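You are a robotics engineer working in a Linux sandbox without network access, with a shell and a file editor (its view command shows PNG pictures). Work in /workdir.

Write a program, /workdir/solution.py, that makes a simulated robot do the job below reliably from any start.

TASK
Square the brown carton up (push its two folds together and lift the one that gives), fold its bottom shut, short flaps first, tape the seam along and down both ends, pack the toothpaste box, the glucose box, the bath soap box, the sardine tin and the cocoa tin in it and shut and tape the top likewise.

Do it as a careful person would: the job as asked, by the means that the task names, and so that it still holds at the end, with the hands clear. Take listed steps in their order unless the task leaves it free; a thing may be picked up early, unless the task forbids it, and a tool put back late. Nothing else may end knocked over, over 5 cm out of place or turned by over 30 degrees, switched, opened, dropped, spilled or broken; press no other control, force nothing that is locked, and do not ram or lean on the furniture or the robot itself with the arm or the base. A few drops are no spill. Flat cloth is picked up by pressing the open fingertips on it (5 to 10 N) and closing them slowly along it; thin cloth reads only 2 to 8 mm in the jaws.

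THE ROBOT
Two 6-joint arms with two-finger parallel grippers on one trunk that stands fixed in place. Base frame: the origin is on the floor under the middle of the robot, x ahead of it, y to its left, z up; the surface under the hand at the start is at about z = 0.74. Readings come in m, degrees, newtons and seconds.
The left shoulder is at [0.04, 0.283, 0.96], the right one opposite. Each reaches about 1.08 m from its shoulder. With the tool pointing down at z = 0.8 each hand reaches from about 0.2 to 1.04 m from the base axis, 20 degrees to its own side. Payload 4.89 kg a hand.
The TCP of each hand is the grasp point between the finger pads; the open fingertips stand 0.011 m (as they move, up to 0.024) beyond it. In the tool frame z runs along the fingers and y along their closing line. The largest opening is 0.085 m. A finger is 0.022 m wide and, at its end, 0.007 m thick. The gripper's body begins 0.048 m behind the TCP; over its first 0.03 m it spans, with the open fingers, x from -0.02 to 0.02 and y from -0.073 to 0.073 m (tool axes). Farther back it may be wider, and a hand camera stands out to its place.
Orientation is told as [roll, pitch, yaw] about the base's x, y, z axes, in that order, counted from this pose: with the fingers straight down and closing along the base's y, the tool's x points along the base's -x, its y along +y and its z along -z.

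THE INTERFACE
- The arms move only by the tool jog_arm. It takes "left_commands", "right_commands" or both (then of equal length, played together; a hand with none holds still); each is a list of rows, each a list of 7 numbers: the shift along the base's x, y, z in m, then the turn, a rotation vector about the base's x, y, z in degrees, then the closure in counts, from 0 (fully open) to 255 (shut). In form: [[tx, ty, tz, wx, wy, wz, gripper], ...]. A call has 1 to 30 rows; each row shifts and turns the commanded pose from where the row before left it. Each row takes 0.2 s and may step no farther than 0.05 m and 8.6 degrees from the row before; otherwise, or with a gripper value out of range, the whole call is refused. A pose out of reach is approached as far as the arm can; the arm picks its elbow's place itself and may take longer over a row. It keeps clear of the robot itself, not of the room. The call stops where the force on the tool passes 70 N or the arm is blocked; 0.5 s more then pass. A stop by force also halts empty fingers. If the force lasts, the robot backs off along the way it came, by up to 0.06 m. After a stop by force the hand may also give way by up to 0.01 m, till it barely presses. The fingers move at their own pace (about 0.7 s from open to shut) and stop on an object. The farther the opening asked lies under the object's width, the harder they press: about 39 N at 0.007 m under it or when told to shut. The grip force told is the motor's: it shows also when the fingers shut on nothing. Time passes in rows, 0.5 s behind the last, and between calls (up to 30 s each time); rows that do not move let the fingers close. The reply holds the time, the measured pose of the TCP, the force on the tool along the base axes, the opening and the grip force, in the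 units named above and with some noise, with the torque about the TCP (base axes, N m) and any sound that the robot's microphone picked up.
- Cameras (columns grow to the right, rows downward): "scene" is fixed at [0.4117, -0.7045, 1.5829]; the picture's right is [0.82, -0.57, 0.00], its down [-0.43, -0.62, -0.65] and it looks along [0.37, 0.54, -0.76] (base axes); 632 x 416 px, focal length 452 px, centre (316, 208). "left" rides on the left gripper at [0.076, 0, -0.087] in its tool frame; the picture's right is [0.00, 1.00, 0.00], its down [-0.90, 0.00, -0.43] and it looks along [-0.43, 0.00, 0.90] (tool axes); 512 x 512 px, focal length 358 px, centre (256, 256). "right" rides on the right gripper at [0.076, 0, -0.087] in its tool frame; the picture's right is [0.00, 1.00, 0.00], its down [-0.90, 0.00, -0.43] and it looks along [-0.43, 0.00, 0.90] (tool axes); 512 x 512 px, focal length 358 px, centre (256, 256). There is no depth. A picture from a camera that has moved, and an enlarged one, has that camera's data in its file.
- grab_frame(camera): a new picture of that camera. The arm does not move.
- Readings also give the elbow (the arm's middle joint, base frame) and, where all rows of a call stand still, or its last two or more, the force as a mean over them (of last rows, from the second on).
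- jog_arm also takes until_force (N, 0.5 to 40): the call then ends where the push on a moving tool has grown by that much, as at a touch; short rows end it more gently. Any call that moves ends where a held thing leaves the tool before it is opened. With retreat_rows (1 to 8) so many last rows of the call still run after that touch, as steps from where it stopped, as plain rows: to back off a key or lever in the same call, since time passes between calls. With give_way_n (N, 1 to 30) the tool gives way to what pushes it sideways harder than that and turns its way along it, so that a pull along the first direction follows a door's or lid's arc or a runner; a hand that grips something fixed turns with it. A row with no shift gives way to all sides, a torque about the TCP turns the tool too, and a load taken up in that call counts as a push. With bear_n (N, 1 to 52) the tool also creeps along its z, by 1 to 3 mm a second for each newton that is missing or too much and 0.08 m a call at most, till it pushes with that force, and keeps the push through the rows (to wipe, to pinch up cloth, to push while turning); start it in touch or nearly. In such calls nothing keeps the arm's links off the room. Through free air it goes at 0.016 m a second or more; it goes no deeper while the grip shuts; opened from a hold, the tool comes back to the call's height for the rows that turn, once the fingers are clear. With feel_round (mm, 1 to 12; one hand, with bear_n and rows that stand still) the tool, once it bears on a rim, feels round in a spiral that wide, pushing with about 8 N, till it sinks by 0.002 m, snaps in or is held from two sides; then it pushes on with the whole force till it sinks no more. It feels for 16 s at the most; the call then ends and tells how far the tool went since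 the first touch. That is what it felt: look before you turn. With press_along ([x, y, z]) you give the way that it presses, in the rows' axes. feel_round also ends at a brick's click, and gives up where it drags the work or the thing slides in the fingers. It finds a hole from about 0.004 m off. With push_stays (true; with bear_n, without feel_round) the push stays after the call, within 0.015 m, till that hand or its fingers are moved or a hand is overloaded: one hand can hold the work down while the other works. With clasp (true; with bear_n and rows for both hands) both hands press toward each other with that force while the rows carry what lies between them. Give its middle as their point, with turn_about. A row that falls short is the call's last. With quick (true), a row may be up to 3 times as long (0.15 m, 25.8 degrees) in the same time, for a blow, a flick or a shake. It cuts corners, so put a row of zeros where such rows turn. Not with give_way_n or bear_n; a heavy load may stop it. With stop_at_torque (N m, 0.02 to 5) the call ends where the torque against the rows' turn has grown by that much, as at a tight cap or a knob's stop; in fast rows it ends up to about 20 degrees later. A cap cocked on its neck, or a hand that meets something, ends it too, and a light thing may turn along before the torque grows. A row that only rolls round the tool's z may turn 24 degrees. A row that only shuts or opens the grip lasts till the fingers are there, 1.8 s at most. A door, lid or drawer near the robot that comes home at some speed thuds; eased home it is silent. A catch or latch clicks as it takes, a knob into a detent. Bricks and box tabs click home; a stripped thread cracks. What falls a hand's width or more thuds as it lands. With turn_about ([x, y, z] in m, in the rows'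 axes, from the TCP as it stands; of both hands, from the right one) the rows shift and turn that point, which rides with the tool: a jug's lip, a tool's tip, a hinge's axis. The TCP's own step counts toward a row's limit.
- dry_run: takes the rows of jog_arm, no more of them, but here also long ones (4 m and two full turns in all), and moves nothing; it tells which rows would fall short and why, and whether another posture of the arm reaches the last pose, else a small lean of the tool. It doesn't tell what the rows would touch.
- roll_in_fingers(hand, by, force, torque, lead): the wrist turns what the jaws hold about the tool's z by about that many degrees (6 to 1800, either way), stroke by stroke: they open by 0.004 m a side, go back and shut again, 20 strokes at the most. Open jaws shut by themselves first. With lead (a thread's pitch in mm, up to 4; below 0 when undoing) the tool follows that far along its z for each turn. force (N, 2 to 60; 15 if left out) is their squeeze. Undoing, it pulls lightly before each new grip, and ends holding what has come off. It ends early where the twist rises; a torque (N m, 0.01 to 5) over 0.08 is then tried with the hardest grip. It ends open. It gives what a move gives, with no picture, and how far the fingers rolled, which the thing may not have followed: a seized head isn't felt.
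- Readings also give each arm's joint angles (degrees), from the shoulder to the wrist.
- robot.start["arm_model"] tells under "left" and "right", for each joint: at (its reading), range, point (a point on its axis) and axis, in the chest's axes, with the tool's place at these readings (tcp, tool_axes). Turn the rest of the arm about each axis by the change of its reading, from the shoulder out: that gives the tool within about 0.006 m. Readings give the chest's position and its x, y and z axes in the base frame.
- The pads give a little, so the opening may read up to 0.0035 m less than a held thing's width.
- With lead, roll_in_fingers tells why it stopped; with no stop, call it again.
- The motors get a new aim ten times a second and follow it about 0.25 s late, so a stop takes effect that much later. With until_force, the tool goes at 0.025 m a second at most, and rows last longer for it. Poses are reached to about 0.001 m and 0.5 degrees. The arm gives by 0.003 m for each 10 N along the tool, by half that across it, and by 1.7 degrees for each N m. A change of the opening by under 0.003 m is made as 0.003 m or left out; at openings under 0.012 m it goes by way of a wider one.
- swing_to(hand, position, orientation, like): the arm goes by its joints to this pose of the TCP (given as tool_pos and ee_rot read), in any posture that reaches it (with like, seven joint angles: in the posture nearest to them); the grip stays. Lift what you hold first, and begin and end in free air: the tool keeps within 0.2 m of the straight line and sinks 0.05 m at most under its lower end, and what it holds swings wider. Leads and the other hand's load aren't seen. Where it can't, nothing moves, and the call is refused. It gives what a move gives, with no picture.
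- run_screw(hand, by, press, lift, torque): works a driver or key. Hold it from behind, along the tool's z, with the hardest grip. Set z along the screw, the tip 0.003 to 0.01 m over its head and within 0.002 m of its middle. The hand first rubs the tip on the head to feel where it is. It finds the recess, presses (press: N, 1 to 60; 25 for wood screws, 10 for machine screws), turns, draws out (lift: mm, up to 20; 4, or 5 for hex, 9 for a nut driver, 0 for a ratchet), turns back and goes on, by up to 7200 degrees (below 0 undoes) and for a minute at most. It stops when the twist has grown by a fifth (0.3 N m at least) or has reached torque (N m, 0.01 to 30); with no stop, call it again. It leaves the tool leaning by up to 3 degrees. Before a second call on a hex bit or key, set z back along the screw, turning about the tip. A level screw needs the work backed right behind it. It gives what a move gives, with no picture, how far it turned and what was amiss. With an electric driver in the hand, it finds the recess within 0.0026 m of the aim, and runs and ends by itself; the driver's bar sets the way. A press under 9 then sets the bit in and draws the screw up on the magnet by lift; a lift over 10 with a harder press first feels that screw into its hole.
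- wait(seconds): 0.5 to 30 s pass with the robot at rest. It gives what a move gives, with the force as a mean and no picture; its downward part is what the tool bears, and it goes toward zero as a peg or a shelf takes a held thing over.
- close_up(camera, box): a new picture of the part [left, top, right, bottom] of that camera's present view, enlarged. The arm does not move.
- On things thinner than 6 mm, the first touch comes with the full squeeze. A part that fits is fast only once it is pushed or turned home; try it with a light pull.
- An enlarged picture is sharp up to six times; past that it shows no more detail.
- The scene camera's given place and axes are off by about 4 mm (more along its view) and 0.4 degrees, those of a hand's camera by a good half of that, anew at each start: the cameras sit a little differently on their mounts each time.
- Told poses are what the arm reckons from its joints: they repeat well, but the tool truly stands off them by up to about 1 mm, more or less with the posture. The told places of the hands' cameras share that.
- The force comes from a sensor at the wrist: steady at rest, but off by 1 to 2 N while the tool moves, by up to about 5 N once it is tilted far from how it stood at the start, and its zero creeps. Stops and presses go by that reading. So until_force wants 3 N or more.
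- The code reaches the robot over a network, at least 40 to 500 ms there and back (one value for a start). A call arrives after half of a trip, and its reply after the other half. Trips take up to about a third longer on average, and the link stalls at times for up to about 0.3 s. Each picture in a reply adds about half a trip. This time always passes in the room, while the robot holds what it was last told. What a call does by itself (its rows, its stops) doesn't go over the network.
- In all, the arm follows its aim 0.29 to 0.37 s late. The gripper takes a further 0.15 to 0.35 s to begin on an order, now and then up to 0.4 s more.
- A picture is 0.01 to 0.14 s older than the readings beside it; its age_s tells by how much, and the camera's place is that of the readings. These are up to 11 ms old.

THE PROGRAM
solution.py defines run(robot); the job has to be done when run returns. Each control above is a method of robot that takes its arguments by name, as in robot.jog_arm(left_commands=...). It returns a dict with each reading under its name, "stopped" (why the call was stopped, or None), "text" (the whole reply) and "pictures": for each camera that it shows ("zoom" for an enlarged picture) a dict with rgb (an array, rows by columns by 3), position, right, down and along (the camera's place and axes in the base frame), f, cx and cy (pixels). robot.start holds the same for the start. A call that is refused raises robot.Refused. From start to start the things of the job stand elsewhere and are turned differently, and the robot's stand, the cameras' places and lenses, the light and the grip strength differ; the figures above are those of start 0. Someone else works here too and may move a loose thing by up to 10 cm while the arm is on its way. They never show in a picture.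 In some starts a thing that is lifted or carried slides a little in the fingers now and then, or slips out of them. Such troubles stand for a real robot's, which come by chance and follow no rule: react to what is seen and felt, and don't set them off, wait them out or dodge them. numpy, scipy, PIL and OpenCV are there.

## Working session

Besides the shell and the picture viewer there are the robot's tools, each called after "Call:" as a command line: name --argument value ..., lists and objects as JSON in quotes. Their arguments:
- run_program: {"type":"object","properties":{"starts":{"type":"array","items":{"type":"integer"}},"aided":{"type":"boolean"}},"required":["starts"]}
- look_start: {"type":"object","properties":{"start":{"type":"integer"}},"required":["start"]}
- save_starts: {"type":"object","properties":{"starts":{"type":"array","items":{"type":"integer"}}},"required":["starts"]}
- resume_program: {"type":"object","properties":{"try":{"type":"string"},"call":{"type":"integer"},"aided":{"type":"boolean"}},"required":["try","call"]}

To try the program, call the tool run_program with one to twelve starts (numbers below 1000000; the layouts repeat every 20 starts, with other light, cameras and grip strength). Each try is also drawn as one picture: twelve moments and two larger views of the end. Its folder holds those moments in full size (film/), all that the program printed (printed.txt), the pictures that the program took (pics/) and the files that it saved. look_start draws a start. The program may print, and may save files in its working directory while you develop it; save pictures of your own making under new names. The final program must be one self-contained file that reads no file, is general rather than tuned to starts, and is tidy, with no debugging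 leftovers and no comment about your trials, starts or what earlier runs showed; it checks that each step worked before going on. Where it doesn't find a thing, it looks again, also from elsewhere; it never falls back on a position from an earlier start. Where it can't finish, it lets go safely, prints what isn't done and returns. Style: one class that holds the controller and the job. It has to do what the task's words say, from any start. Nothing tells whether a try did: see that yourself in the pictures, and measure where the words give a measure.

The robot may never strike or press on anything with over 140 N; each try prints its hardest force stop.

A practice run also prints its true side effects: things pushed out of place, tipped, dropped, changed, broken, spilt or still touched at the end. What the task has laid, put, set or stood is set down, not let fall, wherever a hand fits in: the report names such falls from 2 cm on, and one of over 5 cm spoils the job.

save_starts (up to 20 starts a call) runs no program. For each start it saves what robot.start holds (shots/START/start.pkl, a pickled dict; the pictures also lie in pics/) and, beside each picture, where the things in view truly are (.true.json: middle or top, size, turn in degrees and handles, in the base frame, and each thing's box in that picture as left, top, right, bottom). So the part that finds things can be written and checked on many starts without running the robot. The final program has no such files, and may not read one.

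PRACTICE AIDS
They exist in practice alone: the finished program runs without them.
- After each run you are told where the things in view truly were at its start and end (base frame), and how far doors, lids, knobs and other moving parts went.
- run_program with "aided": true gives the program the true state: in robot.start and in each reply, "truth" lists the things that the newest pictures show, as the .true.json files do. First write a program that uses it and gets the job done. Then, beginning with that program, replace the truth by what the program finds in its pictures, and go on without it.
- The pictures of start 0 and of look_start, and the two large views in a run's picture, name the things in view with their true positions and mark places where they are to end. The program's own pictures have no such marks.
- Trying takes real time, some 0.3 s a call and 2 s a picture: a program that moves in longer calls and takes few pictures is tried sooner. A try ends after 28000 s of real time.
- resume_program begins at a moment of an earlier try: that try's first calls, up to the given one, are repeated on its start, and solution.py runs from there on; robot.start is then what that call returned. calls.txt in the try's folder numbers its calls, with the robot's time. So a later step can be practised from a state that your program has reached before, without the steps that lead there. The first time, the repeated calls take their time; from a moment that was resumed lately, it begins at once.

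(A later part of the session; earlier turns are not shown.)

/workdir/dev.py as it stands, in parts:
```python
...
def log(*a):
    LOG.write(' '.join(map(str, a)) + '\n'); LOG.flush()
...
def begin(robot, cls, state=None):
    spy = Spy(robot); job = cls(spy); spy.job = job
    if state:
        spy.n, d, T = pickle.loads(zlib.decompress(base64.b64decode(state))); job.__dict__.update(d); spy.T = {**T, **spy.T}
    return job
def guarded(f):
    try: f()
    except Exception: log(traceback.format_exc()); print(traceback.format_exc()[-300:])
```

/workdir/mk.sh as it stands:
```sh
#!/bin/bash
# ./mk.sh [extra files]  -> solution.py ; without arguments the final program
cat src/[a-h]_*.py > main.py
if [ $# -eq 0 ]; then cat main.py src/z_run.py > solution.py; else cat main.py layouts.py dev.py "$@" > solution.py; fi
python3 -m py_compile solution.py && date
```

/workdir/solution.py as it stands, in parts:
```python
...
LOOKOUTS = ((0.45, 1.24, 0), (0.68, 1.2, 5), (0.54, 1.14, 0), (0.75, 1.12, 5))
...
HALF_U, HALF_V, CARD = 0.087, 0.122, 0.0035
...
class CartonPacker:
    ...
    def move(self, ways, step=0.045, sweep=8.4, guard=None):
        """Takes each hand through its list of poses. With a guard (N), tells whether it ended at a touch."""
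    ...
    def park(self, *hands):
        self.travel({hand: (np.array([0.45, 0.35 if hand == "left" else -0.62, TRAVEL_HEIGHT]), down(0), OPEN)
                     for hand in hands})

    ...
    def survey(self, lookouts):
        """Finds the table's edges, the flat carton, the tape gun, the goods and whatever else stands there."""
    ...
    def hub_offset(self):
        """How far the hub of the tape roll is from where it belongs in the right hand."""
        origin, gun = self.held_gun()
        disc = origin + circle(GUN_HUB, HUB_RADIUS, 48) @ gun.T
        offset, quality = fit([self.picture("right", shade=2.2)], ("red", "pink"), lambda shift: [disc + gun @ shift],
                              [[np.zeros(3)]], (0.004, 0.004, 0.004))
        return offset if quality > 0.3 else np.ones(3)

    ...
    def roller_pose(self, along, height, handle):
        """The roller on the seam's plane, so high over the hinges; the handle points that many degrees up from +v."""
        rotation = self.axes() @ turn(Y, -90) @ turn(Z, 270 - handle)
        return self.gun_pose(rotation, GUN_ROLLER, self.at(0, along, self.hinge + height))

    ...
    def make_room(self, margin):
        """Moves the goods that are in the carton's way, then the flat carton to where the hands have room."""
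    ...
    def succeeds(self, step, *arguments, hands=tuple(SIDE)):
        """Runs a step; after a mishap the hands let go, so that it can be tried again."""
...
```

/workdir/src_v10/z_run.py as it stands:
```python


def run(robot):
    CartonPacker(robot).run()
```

```bash
cd /workdir; cat src/h_job.py; cat sm.sh lg.sh; nproc
```

```text
    # ---------------------------------------------------------------- the job

    def let_go(self, hands):
        """Sets down what these hands hold, loosens their fingers and draws them back and up."""
        for attempt in range(3):
            self.move({hand: [self.aim[hand]] * 3 for hand in hands})
            self.taken = {hand: thing for hand, thing in self.taken.items() if self.width(hand) > 0.015}
            if not self.taken:
                break
            with contextlib.suppress(RuntimeError):
                if "left" in self.taken:
                    self.put_back()
                    continue
                if attempt == 1 and "left" in hands:
                    self.leave_carton()
                self.return_gun(guard=25)
        for hand in self.taken:
            self.move({hand: [shifted(self.aim[hand], (TABLE - self.aim[hand][0][2]) * Z)]}, guard=5)
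        self.taken = {}
        loose = {hand: shifted(self.aim[hand], 0, min(OPEN, self.width(hand) + 0.012)) for hand in hands}
        self.move({hand: [pose] for hand, pose in loose.items()})
        self.fly({hand: [backed(pose, 0.04), shifted(backed(pose, 0.04), Z * np.clip(1.0 - pose[0][2], 0.0, 0.2))]
                  for hand, pose in loose.items()}, step=0.03)

    def succeeds(self, step, *arguments, hands=tuple(SIDE)):
        """Runs a step; after a mishap the hands let go, so that it can be tried again."""
        try:
            step(*arguments)
        except RuntimeError as mishap:
            print(f"Mishap: {mishap}")
            self.let_go(hands)
            return False
        return True

    def square_carton(self):
        for attempt in range(6):
            lookouts = LOOKOUTS[:2] if attempt % 2 == 0 else LOOKOUTS
            if self.succeeds(self.survey, lookouts) and self.succeeds(self.make_room, 0.004 * attempt):
                self.succeeds(self.square_up)
                self.find_carton("lying", "flat")
                if self.stage == "lying":
                    return
        raise RuntimeError("the carton is still flat")

    def turn_carton(self, *stages):
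        """Tips the carton over to each of these stages in turn."""
        for stage in stages:
            before = self.stage
            for _ in range(3):
                self.find_carton(*((stage, before) if self.succeeds(self.tip_over, stage) else (before, stage)))
                if self.stage == stage:
                    break
            else:
                raise RuntimeError("the carton does not turn over")

    def pack(self):
        """Packs the goods in their order; one that the others hem in, or that keeps failing, waits till later."""
        def trouble(name):
            hemmed_in = not self.choose_grasp(name, self.places[name]) and self.free_place(name, [], straight=True) is None
            return tried.count(name) // 3 + hemmed_in

        tried = []
        while outside := [name for name in GOODS if name in self.places]:
            if len(tried) == 3 * len(GOODS):
                raise RuntimeError(f"still outside are the {', the '.join(outside)}")
            name = min(outside, key=trouble)
            tried.append(name)
            if not self.succeeds(self.put_in, name, hands=["left"]):
                self.find_carton("top open")
                if name in self.places:
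                    self.seek(name, "left")

    def fold_and_tape(self, end):
        self.fold_flaps()
        if not self.flaps_shut(self.watch_carton(end + " shut", 0.18, self.hinge + 0.11)):
            raise RuntimeError("a long flap has sprung back")
        if not any(self.succeeds(self.ready_gun, hands=["right"]) for _ in range(4)):
            raise RuntimeError("the tape gun does not stay in the fingers")
        self.tape_seam()
        self.return_gun()

    def seal(self, end):
        self.hinge, self.creased = HINGE[end], set()
        if end == "top":
            self.find_carton("top open")
        for _ in range(3):
            self.succeeds(self.fold_and_tape, end)
            if not self.succeeds(self.see_gun_home, hands=["right"]) and GUN not in self.places:
                raise RuntimeError("the tape gun is lost")
            views = self.find_carton(end + " shut", end + " open")
            if self.stage == end + " shut" and self.taped(views):
                return
        raise RuntimeError(f"the {end} shows no tape along its seam and down both ends")

    def run(self):
        steps = [("square the carton up", self.square_carton),
                 ("turn its bottom up", self.turn_carton, "bottom open"),
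                 ("shut and tape the bottom", self.seal, "bottom"),
                 ("stand it upright", self.turn_carton, "lying taped", "top open"),
                 ("pack the goods", self.pack),
                 ("shut and tape the top", self.seal, "top"),
                 ("put the tape gun back", self.see_gun_home)]
        try:
            while steps:
                _, step, *arguments = steps[0]
                step(*arguments)
                steps.pop(0)
            print("The carton is packed and taped.")
        except (RuntimeError, self.robot.Refused) as reason:
            print(f"Giving up: {reason}. Not done: {', '.join(step[0] for step in steps)}.")
            with contextlib.suppress(RuntimeError, self.robot.Refused):
                self.let_go(tuple(SIDE))
        with contextlib.suppress(RuntimeError, self.robot.Refused):
            self.park(*SIDE)
#!/bin/bash
# sm.sh RUN : short summary of each start's log
for d in runs/$1_start*; do echo "== $d"; grep -E "MISHAP|Traceback|out of reach|leant|thud|would meet" $d/log.txt | cut -c1-200 | head -12
grep -E "  tape \[" $d/log.txt | python3 -c "
import sys,re
for l in sys.stdin:
    g=[list(map(float,x.split())) for x in re.findall(r'\[(.*?)\]',l)]; print('   tape',min(g[0]),g[1][2:],g[2][2:],end='')
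print()"
grep -E "^   hub" $d/log.txt | awk '{printf "%s ",$NF} END{print ""}'
grep -E "^      [a-z]" $d/log.txt | tail -5 | tr -s ' ' | tr '\n' ';' | cut -c1-330; echo; done
#!/bin/bash
# lg.sh RUN START from to
awk -v a=${3:-0} -v b=${4:-9999} '{ if ($1 ~ /^[0-9]+$/ && $2 ~ /^\[/) n=$1; if (n>=a && n<=b && $0 !~ /^  (File|  [a-z~^]|  +[~^])|^Traceback/) print }' runs/$1_start$2/log.txt | grep -v "^    [a-z ~^]" | cut -c1-${W:-210}
2
```

```bash
cd /workdir; cat src/e_carton.py
```

```text
    # ---------------------------------------------------------------- squaring and turning the carton

    def axes(self):
        return turn(Z, self.carton[2])

    def at(self, u, v, height):
        return on_table(self.carton, [u, v, height])

    def side_rotation(self, hand, lean, pitch=0.0):
        """The tool at an end of the carton, closing along u and leaning outward, its camera outside."""
        side = SIDE[hand]
        return self.axes() @ turn(Y, pitch) @ turn(X, -side * lean) @ down(-90 * side)

    def slide_flat(self, goal):
        """Draws the flat carton to a place with a fingertip of each hand on it."""
        def tips(place, height):
            return {hand: touching(turn(Z, place[2] - 25 * side) @ turn(Y, -22) @ down(0), SHUT,
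                                   on_table(place, [0, 0.13 * side, height]), Z, gap=0) for hand, side in SIDE.items()}

        start = self.carton.copy()
        self.travel(tips(start, 0.05), height=0.9)
        self.move({hand: [pose] for hand, pose in tips(start, 0.017).items()}, step=0.02)
        gone = self.press({hand: -Z for hand in SIDE}, 6.0, 0.02)
        count = int(apart(start, goal) / 0.015) + 2
        path = [tips(place, 0.017) for place in np.linspace(start, goal, count)[1:]]
        self.move({hand: [shifted(poses[hand], -gone[hand] * Z) for poses in path] for hand in SIDE})
        self.fly({hand: [pose] for hand, pose in tips(goal, 0.06).items()})
        self.carton = np.array(goal, float)

    def square_up(self):
        """Pushes the two folds together, lifts the right one and carries it over, so that the walls stay up."""
        opening, radius = 0.038, 0.17
        v = self.axes()[:, 1]
        upright = {hand: self.side_rotation(hand, 0) for hand in SIDE}
        beside = {hand: (self.at(0, side * (FLAT_V + 0.019), 0.0245), upright[hand], opening) for hand, side in SIDE.items()}
        self.travel({hand: shifted(pose, 0.05 * Z) for hand, pose in beside.items()}, height=0.9)
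        if self.move({hand: [pose] for hand, pose in beside.items()}, guard=6):
            raise RuntimeError("a hand met something beside the folds")
        if not self.move({"right": [shifted(beside["right"], 0.04 * v)]}, step=0.005, guard=6):
            raise RuntimeError("the folds are not between the hands")
        touch = self.aim["right"]
        rest = self.force("right")
        corner = np.array([-0.011, 0, 0.023])
        left_fold = self.aim["left"][0] + upright["left"] @ corner
        right_fold = touch[0] + upright["right"] @ corner

        def left_pose(angle):
            lean = np.interp(angle, [50, 110], [0, 35])
            rotation = self.side_rotation("left", lean)
            point = left_fold - np.interp(angle, [20, 90], [0, 0.085]) * v + 0.022 * np.sin(np.radians(lean)) * Z
            return point - rotation @ corner, rotation, opening

        def right_pose(angle):
            rotation = self.side_rotation("right", -np.interp(angle, [65, 110], [0, 45]))
            along = np.interp(angle, [10, 14, 18, 26], [0.012, 0.0085, 0.005, 0]) - np.interp(angle, [20, 90], [0, 0.085])
            point = (right_fold + (along + radius * (1 - np.cos(np.radians(angle)))) * v
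                     + radius * np.sin(np.radians(angle)) * Z)
            return point - rotation @ (corner - (0.007 + min(0.010, 0.0003 * angle)) * Z), rotation, opening

        def swing(*angles):
            self.move({"left": [left_pose(a) for a in angles], "right": [right_pose(a) for a in angles]})

        self.move({"right": [shifted(touch, 0.006 * v), shifted(touch, 0.006 * v + 0.015 * Z)]})
        for squeeze in (0.024, 0.031):
            self.move({"right": [shifted(touch, squeeze * v + 0.015 * Z)] * 2}, step=0.004)
            swing(10, 14, 18, 22, 26, 30)
            if (rest - self.force("right")) @ v < 16:
                break
            swing(26, 22, 18, 14, 10)
        else:
            raise RuntimeError("the folds do not give")
        self.stage = "lying"
        swing(35, 40, 50, 60, 70, 80, 90, 100, 110)
        off = self.aim["left"]
        self.fly({"left": [shifted(off, 0.03 * (v + Z)), shifted(off, 0.12 * v + 0.12 * Z)]})
        self.move({"right": [right_pose(a) for a in (115, 120)]})
        rest = self.force("right")
        for angle in range(123, 150, 2):
            self.move({"right": [right_pose(angle)]})
            if np.linalg.norm(self.force("right") - rest) > 5:
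                break
        self.reading.update(self.robot.wait(seconds=3))
        self.move({"right": [right_pose(a) for a in range(angle - 5, 75, -8)]})
        self.fly({"right": [shifted(self.aim["right"], -0.05 * v + 0.03 * Z)]})

    def tip_over(self, stage):
        """Clasps the carton by its end walls, tips it a quarter turn away from the robot and sets it down."""
        def clasp(place, height, pitch, half_gap):
            self.carton = np.array(place, float)
            poses = {}
            for hand, side in SIDE.items():
                rotation = self.side_rotation(hand, 30, pitch)
                poses[hand] = self.at(0, side * half_gap, height) - rotation @ [-0.011, 0, 0.011], rotation, OPEN
            return poses

        def follow(*states, **pace):
            path = [clasp(*state) for state in states]
            self.move({hand: [poses[hand] for poses in path] for hand in SIDE}, **pace)

        start, goal = self.carton.copy(), self.work_place
        low, landing = (WALL_MIDDLE[name.split()[0]] for name in (self.stage, stage))
        high = 0.115 if stage == "top open" else 0.17
        near = clasp(start, low, -45, 0.15)
        self.fly({hand: [shifted(pose, 0.05 * Z + 0.02 * SIDE[hand] * self.axes()[:, 1]), pose] for hand, pose in near.items()})
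        rest = {hand: self.force(hand) for hand in SIDE}
        follow((start, low, -45, 0.132), step=0.02)
        for half_gap in np.arange(0.121, 0.110, -0.002):
            follow((start, low, -45, half_gap), step=0.006)
            squeeze = sum(side * (self.force(hand) - rest[hand]) @ self.axes()[:, 1] for hand, side in SIDE.items()) / 2
            if squeeze > 11:
                break
        else:
            follow((start, low, -45, 0.15))
            raise RuntimeError("the carton is not between the hands")
        count = int(apart(start, goal) / 0.025) + 2
        follow((start, high, -45, half_gap), *[(place, high, -45, half_gap) for place in np.linspace(start, goal, count)[1:]],
               *[(goal, high, pitch, half_gap) for pitch in np.linspace(-39, 45, 15)],
               (goal, landing + 0.008, 45, half_gap), step=0.025)
        follow((goal, landing - 0.008, 45, half_gap), step=0.003, guard=4)
        self.move({hand: [shifted(self.aim[hand], 0.012 * side * self.axes()[:, 1])] for hand, side in SIDE.items()}, step=0.006)
        follow((goal, landing + 0.02, 45, 0.15), (goal, landing + 0.07, 25, 0.18))

    # ---------------------------------------------------------------- folding the flaps

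    def on_flap(self, outward, angle, radius, along):
        """A point on the flap whose wall faces outward (carton axes), and the normal there."""
        outward = np.asarray(outward, float)
        short = abs(outward[1]) > 0
        sine, cosine = np.sin(np.radians(angle)), np.cos(np.radians(angle))
        point = (outward * (HALF_V if short else HALF_U) + (self.hinge - 0.004 * short) * Z
                 + radius * (cosine * Z - sine * outward) + along * (X if short else Y))
        return on_table(self.carton, point), self.axes() @ (cosine * outward + sine * Z)

    def short_flap_pose(self, hand, angle, gap=0.002):
        return touching(self.side_rotation(hand, 42), 0.05, *self.on_flap(SIDE[hand] * Y, angle, 0.044, 0), gap=gap)

    def holder_pose(self, angle):
        """The right hand spread along the seam: one finger on the right flap, the other over the left flap."""
        return touching(self.axes() @ turn(Y, 12) @ down(0), OPEN, *self.on_flap(-Y, angle, 0.076, -0.036), finger=-1)

    def pinch_pose(self, hand, angle, opening):
        """The left hand at the left end of the far flap, or the right hand at the right end of the near one."""
        side = SIDE[hand]
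        return self.on_flap(side * X, angle, 0.068, side * 0.113)[0], self.side_rotation(hand, 58, -side * angle), opening

    def straddle_pose(self, angle, gap=0.002):
        """The left hand at the left end of the seam, with a fingertip for each long flap.

        While it pushes the far flap alone it works toward that hinge, so that the carton does not slide.
        """
        u = self.axes()[:, 0]
        point, normal = self.on_flap(X, angle, np.interp(angle, [22, 68, 90], [0.065, 0.062, 0.068]), 0.1)
        point += gap * normal
        opening = min(0.06, 2 * (point - self.at(0, 0, 0)) @ u)
        return touching(self.side_rotation("left", 42), opening, point - opening / 2 * u, Z, gap=0)

    def pinch_flap(self, hand):
        self.set_opening(hand, SHUT)
        if hand not in self.creased and not 0.0015 < self.width(hand) < 0.008:
            raise RuntimeError("a long flap is not in the fingers")
        self.creased.add(hand)

    def fold_three_flaps(self):
        """Folds both short flaps, then the far long flap over them; the left hand keeps hold of that one."""
        v = self.axes()[:, 1]
        self.fly({hand: [self.short_flap_pose(hand, 0, 0.03)] for hand in SIDE})
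        self.move({hand: [self.short_flap_pose(hand, a) for a in (0, 10, 20, 32, 45, 58, 71, 84, 97)] for hand in SIDE})
        self.move({"right": [self.short_flap_pose("right", 75), self.short_flap_pose("right", 50),
                             shifted(self.short_flap_pose("right", 50), 0.08 * Z - 0.02 * v),
                             shifted(self.holder_pose(50), 0.07 * Z), self.holder_pose(45)]})
        self.move({"right": [self.holder_pose(a) for a in (56, 68, 79, 90)]})

        ready = self.pinch_pose("left", 0, 0.04)
        self.move({"left": [shifted(self.aim["left"], 0.06 * v + 0.04 * Z), backed(ready, 0.06), ready]})
        self.pinch_flap("left")
        self.move({"left": [self.pinch_pose("left", a, SHUT) for a in range(0, 57, 7)]})
        self.move({"right": [shifted(self.holder_pose(90), 0.03 * Z)]}, step=0.015)
        self.move({"left": [self.pinch_pose("left", a, SHUT) for a in (61, 55, 48, 42, 36)]})
        self.move({"right": [shifted(self.holder_pose(90), 0.125 * Z)]})

    def fold_flaps(self):
        """Folds all four flaps, or those that have sprung back, and leaves the left hand holding them down."""
        first_time = not self.creased
        if first_time:
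            self.fold_three_flaps()
        angle = SPRUNG_BACK if "right" in self.creased else 0.0
        ready = self.pinch_pose("right", angle, 0.04)
        self.move({"right": [shifted(backed(ready, 0.08), 0.02 * Z), ready]})
        self.pinch_flap("right")
        self.move({"right": [self.pinch_pose("right", a, SHUT) for a in np.linspace(angle, 68, 11)]})

        loose, ready = self.pinch_pose("left", 34, 0.03), self.straddle_pose(22, 0.008)
        if first_time:
            self.move({"left": [loose]})
        self.move({"left": [backed(loose, 0.06), shifted(ready, 0.07 * self.axes()[:, 1]), ready]})
        self.move({"left": [self.straddle_pose(a) for a in (30, 40, 50, 60, 68)]})
        loose = self.pinch_pose("right", 64, 0.02)
        self.move({"right": [loose]})
        clear = self.at(-0.03, -0.19, self.hinge + 0.11), self.side_rotation("right", 30), OPEN
        self.fly({"right": [backed(loose, 0.04), clear]})
        self.move({"left": [self.straddle_pose(a) for a in (76, 83, 90)]})
        self.move({"left": [self.straddle_pose(90, -0.007)]}, step=0.004)
```

```bash
cd /workdir; grep -n "work_place" src/*.py | head; cat > x_sag.py <<'EOF'
def run(robot):
    job = begin(robot, Aided)
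    def go():
        global HANGING
        job.survey(LOOKOUTS[:2]); job.make_room(0.0)
        job.park('left')
        job.carton = np.array(job.work_place, float)
        for HANGING, hinge in ((48.0, .187), (42.0, .187), (36.0, .187), (48.0, .104)):
            job.hinge = hinge
            log('   TEST', HANGING, hinge)
            if job.succeeds(job.ready_gun, hands=['right']):
                job.move({'right': [job.roller_pose(-HALF_V - 0.04, 0.04, 142), job.roller_pose(-HALF_V, 0.04, 65), job.roller_pose(HALF_V, 0.04, 65),
                                    job.roller_pose(HALF_V + .03, 0.04, 20), job.roller_pose(HALF_V + .05, -0.04, 62)]})
                job.hub_offset()
                job.succeeds(job.return_gun, hands=['right'])
        job.succeeds(job.see_gun_home, hands=['right'])
    guarded(go)
EOF
: > layouts.py; ./mk.sh x_sag.py
```

```text
src/c_motion.py:13:        self.stage, self.carton, self.work_place = "flat", None, None
src/e_carton.py:101:        start, goal = self.carton.copy(), self.work_place
src/g_goods.py:234:    def choose_work_place(self):
src/g_goods.py:278:        self.work_place = self.choose_work_place()
src/g_goods.py:279:        zones = [(self.work_place, 0.16, 0.19)]
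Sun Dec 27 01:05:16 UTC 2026
```

Call:
run_program --starts '[228,100,112,225,233,1]' --aided true

```text
start 228: the program ran to its end; ended at 30 s after 12 calls; force stops 0; side effects: bath soap box was let fall 5 cm into its place; picture: runs/053_start228/film.png
truly, at the start (base frame, m): brown carton middle [0.779, -0.161, 0.742], turned -77.0 degrees; toothpaste box middle [0.887, 0.098, 0.757], turned 68.0 degrees; brown carton inside top [0.735, -0.171, 0.828], turned -77.0 degrees; glucose box middle [0.657, 0.17, 0.76], turned -101.0 degrees; bath soap box middle [0.677, 0.035, 0.756], turned 152.0 degrees; sardine tin middle [0.781, 0.222, 0.753], turned 75.0 degrees; cocoa tin middle [0.792, 0.116, 0.762], turned -1.0 degrees; brown carton front bottom flap middle [0.687, -0.182, 0.742], turned to 0.0 degrees (shut 90.0, open 0.0); brown carton back bottom flap middle [0.725, -0.348, 0.752], turned to 0.0 degrees (shut 90.0, open 0.0); brown carton left bottom flap middle [0.683, -0.147, 0.749], turned to 0.0 degrees (shut 90.0, open 0.0); brown carton left wall middle [0.771, -0.127, 0.749], turned to 2.0 degrees (shut 90.0, open 0.0); brown carton back wall middle [0.817, -0.327, 0.752], turned to 178.0 degrees (shut 90.0, open 0.0); brown carton left top flap middle [0.858, -0.107, 0.749], turned to 0.0 degrees (shut 90.0, open 0.0); brown carton front top flap middle [0.87, -0.14, 0.742], turned to 0.0 degrees (shut 90.0, open 0.0); brown carton back top flap middle [0.908, -0.306, 0.752], turned to 0.0 degrees (shut 90.0, open 0.0); red tape gun middle [0.729, -0.546, 0.769], turned 26.0 degrees
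truly, at the end (base frame, m): brown carton middle [0.779, -0.161, 0.742], turned -77.0 degrees; toothpaste box middle [0.887, 0.098, 0.757], turned 68.0 degrees; brown carton inside top [0.735, -0.171, 0.828], turned -77.0 degrees; glucose box middle [0.657, 0.17, 0.76], turned -101.0 degrees; bath soap box middle [0.678, 0.032, 0.756], turned 150.0 degrees; sardine tin middle [0.781, 0.222, 0.753], turned 75.0 degrees; cocoa tin middle [0.792, 0.116, 0.762], turned -1.0 degrees; brown carton left bottom flap middle [0.683, -0.147, 0.749], turned to 0.0 degrees (shut 90.0, open 0.0); brown carton left wall middle [0.771, -0.127, 0.749], turned to 2.0 degrees (shut 90.0, open 0.0); brown carton front bottom flap middle [0.687, -0.182, 0.742], turned to 0.0 degrees (shut 90.0, open 0.0); brown carton left top flap middle [0.858, -0.107, 0.749], turned to 0.0 degrees (shut 90.0, open 0.0); brown carton front top flap middle [0.87, -0.14, 0.742], turned to 0.0 degrees (shut 90.0, open 0.0); brown carton back bottom flap middle [0.725, -0.348, 0.752], turned to 0.0 degrees (shut 90.0, open 0.0); brown carton back wall middle [0.817, -0.327, 0.752], turned to 178.0 degrees (shut 90.0, open 0.0); brown carton back top flap middle [0.908, -0.306, 0.752], turned to 0.0 degrees (shut 90.0, open 0.0); carton leaflet middle [1.088, -0.133, 0.873], turned -97.0 degrees
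truly, parts that move: brown carton front bottom flap turns from 90 (shut) to 0 (open) degrees: 0 at the start, 0 to 0 on the way, 0 at the end; brown carton back bottom flap turns from 90 (shut) to 0 (open) degrees: 0 at the start, 0 to 0 on the way, 0 at the end; brown carton left bottom flap turns from 90 (shut) to 0 (open) degrees: 0 at the start, 0 to 0 on the way, 0 at the end; brown carton left wall turns from 90 (shut) to 0 (open) degrees: 2 at the start, 2 to 2 on the way, 2 at the end; brown carton back wall turns from 90 (shut) to 0 (open) degrees: 178 at the start, 178 to 178 on the way, 178 at the end; brown carton left top flap turns from 90 (shut) to 0 (open) degrees: 0 at the start, 0 to 0 on the way, 0 at the end; brown carton front top flap turns from 90 (shut) to 0 (open) degrees: 0 at the start, 0 to 0 on the way, 0 at the end; brown carton back top flap turns from 90 (shut) to 0 (open) degrees: 0 at the start, 0 to 0 on the way, 0 at the end
Y_HEIGHT)]}, step=0.02)
    ~~~~~~~~~^^^^^^^^^^^^^^^^^^^^^^^^^^^^^^^^^^^^^^^^^^^^^^^^^^^^^^^^^^^^^^^^^^^^^^^^^^^^
  File "solution.py", line 490, in move
    raise RuntimeError(stop)
RuntimeError: stopped in row 4 (left hand): the held thing left the tool; the commanded pose is now the measured one

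start 100: the program ran to its end; ended at 338 s after 128 calls; force stops 0; side effects: none; picture: runs/053_start100/film.png
truly, at the start (base frame, m): toothpaste box middle [0.631, 0.265, 0.757], turned -163.0 degrees; brown carton inside top [0.751, -0.195, 0.828], turned -94.0 degrees; glucose box middle [0.604, 0.146, 0.76], turned 138.0 degrees; bath soap box middle [0.756, 0.022, 0.756], turned 104.0 degrees; sardine tin middle [0.952, 0.068, 0.753], turned 103.0 degrees; cocoa tin middle [0.582, -0.067, 0.762], turned -87.0 degrees; brown carton back bottom flap middle [0.69, -0.361, 0.752], turned to 0.0 degrees (shut 90.0, open 0.0); brown carton right bottom flap middle [0.691, -0.396, 0.745], turned to -0.0 degrees (shut 90.0, open 0.0); brown carton back wall middle [0.784, -0.368, 0.752], turned to 178.0 degrees (shut 90.0, open 0.0); brown carton front bottom flap middle [0.702, -0.192, 0.742], turned to 0.0 degrees (shut 90.0, open 0.0); brown carton left bottom flap middle [0.708, -0.157, 0.749], turned to 0.0 degrees (shut 90.0, open 0.0); brown carton left wall middle [0.798, -0.163, 0.749], turned to 2.0 degrees (shut 90.0, open 0.0); brown carton back top flap middle [0.877, -0.374, 0.752], turned to 0.0 degrees (shut 90.0, open 0.0)
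truly, at the end (base frame, m): brown carton middle [0.759, -0.169, 0.742], turned -90.0 degrees; toothpaste box middle [0.631, 0.265, 0.757], turned -163.0 degrees; brown carton inside top [0.715, -0.168, 0.828], turned -90.0 degrees; glucose box middle [0.604, 0.146, 0.76], turned 138.0 degrees; red tape gun middle [0.853, -0.627, 0.769], turned 4.0 degrees; brown carton right top flap middle [0.848, -0.374, 0.745], turned to -0.0 degrees (shut 90.0, open 0.0); brown carton back top flap middle [0.852, -0.339, 0.752], turned to 0.0 degrees (shut 90.0, open 0.0); brown carton right bottom flap middle [0.668, -0.373, 0.745], turned to -0.0 degrees (shut 90.0, open 0.0); brown carton back wall middle [0.758, -0.339, 0.752], turned to 178.0 degrees (shut 90.0, open 0.0); brown carton back bottom flap middle [0.664, -0.338, 0.752], turned to 0.0 degrees (shut 90.0, open 0.0)
truly, parts that move: brown carton back bottom flap turns from 90 (shut) to 0 (open) degrees: 0 at the start, 0 to 0 on the way, 0 at the end; brown carton right bottom flap turns from 90 (shut) to 0 (open) degrees: -0 at the start, -0 to -0 on the way, -0 at the end; brown carton back wall turns from 90 (shut) to 0 (open) degrees: 178 at the start, 178 to 178 on the way, 178 at the end; brown carton front bottom flap turns from 90 (shut) to 0 (open) degrees: 0 at the start, 0 to 0.1 on the way, 0.1 at the end; brown carton left bottom flap turns from 90 (shut) to 0 (open) degrees: 0 at the start, 0 to 0 on the way, 0 at the end; brown carton left wall turns from 90 (shut) to 0 (open) degrees: 2 at the start, 2 to 2 on the way, 2 at the end; brown carton back top flap turns from 90 (shut) to 0 (open) degrees: 0 at the start, 0 to 0 on the way, 0 at the end; brown carton left top flap turns from 90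 (shut) to 0 (open) degrees: 0 at the start, 0 to 0 on the way, 0 at the end

start 112: the program ran to its end; ended at 249 s after 108 calls; force stops 0; side effects: none; picture: runs/053_start112/film.png
truly, at the start (base frame, m): brown carton middle [0.594, -0.177, 0.742], turned -81.0 degrees; toothpaste box middle [0.828, 0.147, 0.757], turned -158.0 degrees; brown carton inside top [0.55, -0.184, 0.828], turned -81.0 degrees; glucose box middle [0.759, 0.035, 0.76], turned 94.0 degrees; bath soap box middle [0.634, 0.037, 0.756], turned 17.0 degrees; sardine tin middle [0.7, 0.229, 0.753], turned -88.0 degrees; cocoa tin middle [0.533, 0.123, 0.762], turned -16.0 degrees; brown carton back top flap middle [0.713, -0.33, 0.752], turned to 0.0 degrees (shut 90.0, open 0.0); brown carton back wall middle [0.621, -0.345, 0.752], turned to 178.0 degrees (shut 90.0, open 0.0); brown carton back bottom flap middle [0.528, -0.36, 0.752], turned to 0.0 degrees (shut 90.0, open 0.0); brown carton front top flap middle [0.687, -0.162, 0.742], turned to 0.0 degrees (shut 90.0, open 0.0); brown carton right bottom flap middle [0.537, -0.394, 0.745], turned to -0.0 degrees (shut 90.0, open 0.0); brown carton left top flap middle [0.678, -0.128, 0.749], turned to 0.0 degrees (shut 90.0, open 0.0); brown carton left wall middle [0.589, -0.142, 0.749], turned to 2.0 degrees (shut 90.0, open 0.0); red tape gun middle [0.707, -0.544, 0.769], turned 6.0 degrees; brown carton front bottom flap middle [0.501, -0.192, 0.742], turned to 0.0 degrees (shut 90.0, open 0.0)
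truly, at the end (base frame, m): brown carton middle [0.596, -0.177, 0.742], turned -84.0 degrees; toothpaste box middle [0.828, 0.147, 0.757], turned -158.0 degrees; brown carton inside top [0.552, -0.182, 0.828], turned -84.0 degrees; glucose box middle [0.759, 0.035, 0.76], turned 94.0 degrees; red tape gun middle [0.709, -0.542, 0.769], turned 6.0 degrees; brown carton right wall middle [0.618, -0.381, 0.745], turned to 2.0 degrees (shut 90.0, open 0.0); brown carton right top flap middle [0.707, -0.371, 0.745], turned to -0.0 degrees (shut 90.0, open 0.0); brown carton back wall middle [0.614, -0.346, 0.752], turned to 178.0 degrees (shut 90.0, open 0.0); brown carton right bottom flap middle [0.529, -0.391, 0.745], turned to -0.0 degrees (shut 90.0, open 0.0); brown carton back top flap middle [0.708, -0.336, 0.752], turned to 0.0 degrees (shut 90.0, open 0.0); brown carton back bottom flap middle [0.521, -0.356, 0.752], turned to 0.0 degrees (shut 90.0, open 0.0); brown carton front top flap middle [0.689, -0.167, 0.742], turned to 0.0 degrees (shut 90.0, open 0.0); brown carton front bottom flap middle [0.503, -0.187, 0.742], turned to 0.1 degrees (shut 90.0, open 0.0)
truly, parts that move: brown carton back top flap turns from 90 (shut) to 0 (open) degrees: 0 at the start, 0 to 0 on the way, 0 at the end; brown carton back wall turns from 90 (shut) to 0 (open) degrees: 178 at the start, 178 to 178 on the way, 178 at the end; brown carton back bottom flap turns from 90 (shut) to 0 (open) degrees: 0 at the start, 0 to 0 on the way, 0 at the end; brown carton front top flap turns from 90 (shut) to 0 (open) degrees: 0 at the start, 0 to 0 on the way, 0 at the end; brown carton right bottom flap turns from 90 (shut) to 0 (open) degrees: -0 at the start, -0 to -0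 on the way, -0 at the end; brown carton left top flap turns from 90 (shut) to 0 (open) degrees: 0 at the start, 0 to 0 on the way, 0 at the end; brown carton left wall turns from 90 (shut) to 0 (open) degrees: 2 at the start, 2 to 2 on the way, 2 at the end; brown carton front bottom flap turns from 90 (shut) to 0 (open) degrees: 0 at the start, 0 to 0.1 on the way, 0.1 at the end

start 225: the program ran to its end; ended at 243 s after 93 calls; force stops 0; side effects: none; picture: runs/053_start225/film.png
truly, at the start (base frame, m): brown carton middle [0.605, -0.084, 0.742], turned -96.0 degrees; toothpaste box middle [0.817, 0.091, 0.757], turned -117.0 degrees; brown carton inside top [0.56, -0.079, 0.828], turned -96.0 degrees; glucose box middle [0.559, 0.183, 0.76], turned 179.0 degrees; bath soap box middle [0.685, 0.106, 0.756], turned 135.0 degrees; sardine tin middle [0.643, 0.306, 0.753], turned 87.0 degrees; cocoa tin middle [0.87, 0.222, 0.762], turned -102.0 degrees; brown carton back top flap middle [0.681, -0.262, 0.752], turned to 0.0 degrees (shut 90.0, open 0.0); brown carton back wall middle [0.588, -0.253, 0.752], turned to 178.0 degrees (shut 90.0, open 0.0); brown carton front top flap middle [0.698, -0.093, 0.742], turned to 0.0 degrees (shut 90.0, open 0.0); brown carton back bottom flap middle [0.495, -0.243, 0.752], turned to 0.0 degrees (shut 90.0, open 0.0); brown carton left top flap middle [0.698, -0.058, 0.749], turned to 0.0 degrees (shut 90.0, open 0.0); brown carton left wall middle [0.608, -0.049, 0.749], turned to 2.0 degrees (shut 90.0, open 0.0); brown carton front bottom flap middle [0.511, -0.074, 0.742], turned to 0.0 degrees (shut 90.0, open 0.0); brown carton left bottom flap middle [0.519, -0.04, 0.749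], turned to 0.0 degrees (shut 90.0, open 0.0); red tape gun middle [0.733, -0.55, 0.769], turned 9.0 degrees
truly, at the end (base frame, m): brown carton middle [0.605, -0.084, 0.742], turned -96.0 degrees; toothpaste box middle [0.817, 0.091, 0.757], turned -117.0 degrees; brown carton inside top [0.56, -0.079, 0.828], turned -96.0 degrees; glucose box middle [0.559, 0.183, 0.76], turned 179.0 degrees; bath soap box middle [0.685, 0.106, 0.756], turned 135.0 degrees; sardine tin middle [0.643, 0.306, 0.753], turned 87.0 degrees; cocoa tin middle [0.87, 0.222, 0.762], turned -102.0 degrees; red tape gun middle [0.734, -0.55, 0.769], turned 9.0 degrees; brown carton right top flap middle [0.674, -0.297, 0.745], turned to -0.0 degrees (shut 90.0, open 0.0); brown carton back top flap middle [0.681, -0.262, 0.752], turned to 0.0 degrees (shut 90.0, open 0.0); brown carton back wall middle [0.588, -0.253, 0.752], turned to 178.0 degrees (shut 90.0, open 0.0); brown carton back bottom flap middle [0.495, -0.243, 0.752], turned to 0.0 degrees (shut 90.0, open 0.0)
truly, parts that move: brown carton back top flap turns from 90 (shut) to 0 (open) degrees: 0 at the start, 0 to 0 on the way, 0 at the end; brown carton back wall turns from 90 (shut) to 0 (open) degrees: 178 at the start, 178 to 178 on the way, 178 at the end; brown carton front top flap turns from 90 (shut) to 0 (open) degrees: 0 at the start, 0 to 0 on the way, 0 at the end; brown carton back bottom flap turns from 90 (shut) to 0 (open) degrees: 0 at the start, 0 to 0 on the way, 0 at the end; brown carton left top flap turns from 90 (shut) to 0 (open) degrees: 0 at the start, 0 to 0 on the way, 0 at the end; brown carton left wall turns from 90 (shut) to 0 (open) degrees: 2 at the start, 2 to 2 on the way,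 2 at the end; brown carton front bottom flap turns from 90 (shut) to 0 (open) degrees: 0 at the start, 0 to 0 on the way, 0 at the end; brown carton left bottom flap turns from 90 (shut) to 0 (open) degrees: 0 at the start, 0 to 0 on the way, 0 at the end

start 233: the program ran to its end; ended at 237 s after 93 calls; force stops 0; side effects: none; picture: runs/053_start233/film.png
truly, at the start (base frame, m): brown carton middle [0.637, -0.11, 0.742], turned -113.0 degrees; toothpaste box middle [0.553, 0.226, 0.757], turned 7.0 degrees; brown carton inside top [0.596, -0.093, 0.828], turned -113.0 degrees; glucose box middle [0.702, 0.121, 0.76], turned -7.0 degrees; bath soap box middle [0.562, 0.132, 0.756], turned -106.0 degrees; sardine tin middle [0.653, 0.352, 0.753], turned 105.0 degrees; cocoa tin middle [0.476, 0.029, 0.762], turned 4.0 degrees; brown carton back wall middle [0.569, -0.266, 0.752], turned to 178.0 degrees (shut 90.0, open 0.0); brown carton back top flap middle [0.655, -0.304, 0.752], turned to 0.0 degrees (shut 90.0, open 0.0); brown carton right wall middle [0.555, -0.299, 0.745], turned to 2.0 degrees (shut 90.0, open 0.0); brown carton back bottom flap middle [0.483, -0.229, 0.752], turned to 0.0 degrees (shut 90.0, open 0.0); brown carton right top flap middle [0.638, -0.334, 0.745], turned to -0.0 degrees (shut 90.0, open 0.0); brown carton right bottom flap middle [0.473, -0.263, 0.745], turned to -0.0 degrees (shut 90.0, open 0.0); brown carton left wall middle [0.65, -0.078, 0.749], turned to 2.0 degrees (shut 90.0, open 0.0); brown carton front top flap middle [0.723, -0.148, 0.742], turned to 0.0 degrees (shut 90.0, open 0.0); brown carton front bottom flap middle [0.55, -0.073, 0.742], turned to 0.0 degrees (shut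 90.0, open 0.0)
truly, at the end (base frame, m): brown carton middle [0.637, -0.11, 0.742], turned -113.0 degrees; toothpaste box middle [0.553, 0.226, 0.757], turned 7.0 degrees; brown carton inside top [0.596, -0.093, 0.828], turned -113.0 degrees; glucose box middle [0.702, 0.121, 0.76], turned -7.0 degrees; bath soap box middle [0.562, 0.132, 0.756], turned -106.0 degrees; sardine tin middle [0.653, 0.352, 0.753], turned 105.0 degrees; cocoa tin middle [0.476, 0.029, 0.762], turned 4.0 degrees; red tape gun middle [0.605, -0.503, 0.769], turned 0.0 degrees; brown carton right top flap middle [0.638, -0.334, 0.745], turned to -0.0 degrees (shut 90.0, open 0.0); brown carton right wall middle [0.555, -0.299, 0.745], turned to 2.0 degrees (shut 90.0, open 0.0); brown carton back top flap middle [0.655, -0.304, 0.752], turned to 0.0 degrees (shut 90.0, open 0.0); brown carton back wall middle [0.569, -0.266, 0.752], turned to 178.0 degrees (shut 90.0, open 0.0); brown carton right bottom flap middle [0.473, -0.263, 0.745], turned to -0.0 degrees (shut 90.0, open 0.0); brown carton back bottom flap middle [0.483, -0.229, 0.752], turned to 0.0 degrees (shut 90.0, open 0.0); brown carton front top flap middle [0.723, -0.148, 0.742], turned to 0.0 degrees (shut 90.0, open 0.0)
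truly, parts that move: brown carton back wall turns from 90 (shut) to 0 (open) degrees: 178 at the start, 178 to 178 on the way, 178 at the end; brown carton back top flap turns from 90 (shut) to 0 (open) degrees: 0 at the start, 0 to 0 on the way, 0 at the end; brown carton right wall turns from 90 (shut) to 0 (open) degrees: 2 at the start, 2 to 2 on the way, 2 at the end; brown carton back bottom flap turns from 90 (shut) to 0 (open) degrees: 0 at the start, 0 to 0 on the way, 0 at the end; brown carton right top flap turns from 90 (shut) to 0 (open) degrees: -0 at the start, -0 to -0 on the way, -0 at the end; brown carton right bottom flap turns from 90 (shut) to 0 (open) degrees: -0 at the start, -0 to -0 on the way, -0 at the end; brown carton left wall turns from 90 (shut) to 0 (open) degrees: 2 at the start, 2 to 2 on the way, 2 at the end; brown carton front top flap turns from 90 (shut) to 0 (open) degrees: 0 at the start, 0 to 0 on the way, 0 at the end

start 1: the program ran to its end; ended at 261 s after 108 calls; force stops 0; side effects: none; picture: runs/053_start1/film.png
truly, at the start (base frame, m): toothpaste box middle [0.752, 0.077, 0.757], turned 65.0 degrees; brown carton inside top [0.675, -0.13, 0.828], turned -114.0 degrees; glucose box middle [0.894, 0.135, 0.76], turned 95.0 degrees; bath soap box middle [0.552, 0.206, 0.756], turned -96.0 degrees; sardine tin middle [0.725, 0.209, 0.753], turned -8.0 degrees; cocoa tin middle [0.592, 0.072, 0.762], turned -26.0 degrees; brown carton back bottom flap middle [0.562, -0.265, 0.752], turned to 0.0 degrees (shut 90.0, open 0.0); brown carton right bottom flap middle [0.551, -0.299, 0.745], turned to -0.0 degrees (shut 90.0, open 0.0); brown carton front bottom flap middle [0.63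, -0.11, 0.742], turned to 0.0 degrees (shut 90.0, open 0.0); brown carton left bottom flap middle [0.648, -0.079, 0.749], turned to 0.0 degrees (shut 90.0, open 0.0); brown carton back wall middle [0.648, -0.303, 0.752], turned to 178.0 degrees (shut 90.0, open 0.0); brown carton right wall middle [0.634, -0.335, 0.745], turned to 2.0 degrees (shut 90.0, open 0.0); brown carton left wall middle [0.73, -0.115, 0.749], turned to 2.0 degrees (shut 90.0, open 0.0); brown carton back top flap middle [0.734, -0.341, 0.752], turned to 0.0 degrees (shut 90.0, open 0.0); brown carton right top flap middle [0.716, -0.371, 0.745], turned to -0.0 degrees (shut 90.0, open 0.0); brown carton front top flap middle [0.802, -0.185, 0.742], turned to 0.0 degrees (shut 90.0, open 0.0)
truly, at the end (base frame, m): brown carton middle [0.698, -0.166, 0.742], turned -113.0 degrees; toothpaste box middle [0.752, 0.077, 0.757], turned 65.0 degrees; brown carton inside top [0.657, -0.149, 0.828], turned -113.0 degrees; glucose box middle [0.894, 0.135, 0.76], turned 95.0 degrees; bath soap box middle [0.552, 0.206, 0.756], turned -96.0 degrees; sardine tin middle [0.725, 0.209, 0.753], turned -8.0 degrees; cocoa tin middle [0.592, 0.072, 0.762], turned -26.0 degrees; red tape gun middle [0.802, -0.554, 0.769], turned -10.0 degrees; brown carton right top flap middle [0.7, -0.39, 0.745], turned to -0.0 degrees (shut 90.0, open 0.0); brown carton back top flap middle [0.717, -0.359, 0.751], turned to 0.2 degrees (shut 90.0, open 0.0); brown carton back wall middle [0.631, -0.322, 0.752], turned to 178.0 degrees (shut 90.0, open 0.0); brown carton back bottom flap middle [0.545, -0.285, 0.752], turned to 0.0 degrees (shut 90.0, open 0.0); brown carton front top flap middle [0.784, -0.203, 0.742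], turned to 0.0 degrees (shut 90.0, open 0.0); brown carton left top flap middle [0.795, -0.169, 0.749], turned to 0.0 degrees (shut 90.0, open 0.0); carton leaflet middle [1.025, -0.226, 0.873], turned -98.0 degrees
truly, parts that move: brown carton back bottom flap turns from 90 (shut) to 0 (open) degrees: 0 at the start, 0 to 0 on the way, 0 at the end; brown carton right bottom flap turns from 90 (shut) to 0 (open) degrees: -0 at the start, -0 to -0 on the way, -0 at the end; brown carton front bottom flap turns from 90 (shut) to 0 (open) degrees: 0 at the start, 0 to 0.1 on the way, 0.1 at the end; brown carton left bottom flap turns from 90 (shut) to 0 (open) degrees: 0 at the start, 0 to 0 on the way, 0 at the end; brown carton back wall turns from 90 (shut) to 0 (open) degrees: 178 at the start, 178 to 178 on the way, 178 at the end; brown carton right wall turns from 90 (shut) to 0 (open) degrees: 2 at the start, 2 to 2 on the way, 2 at the end; brown carton left wall turns from 90 (shut) to 0 (open) degrees: 2 at the start, 2 to 2 on the way, 2 at the end; brown carton back top flap turns from 90 (shut) to 0 (open) degrees: 0 at the start, 0 to 0.2 on the way, 0.2 at the end
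```

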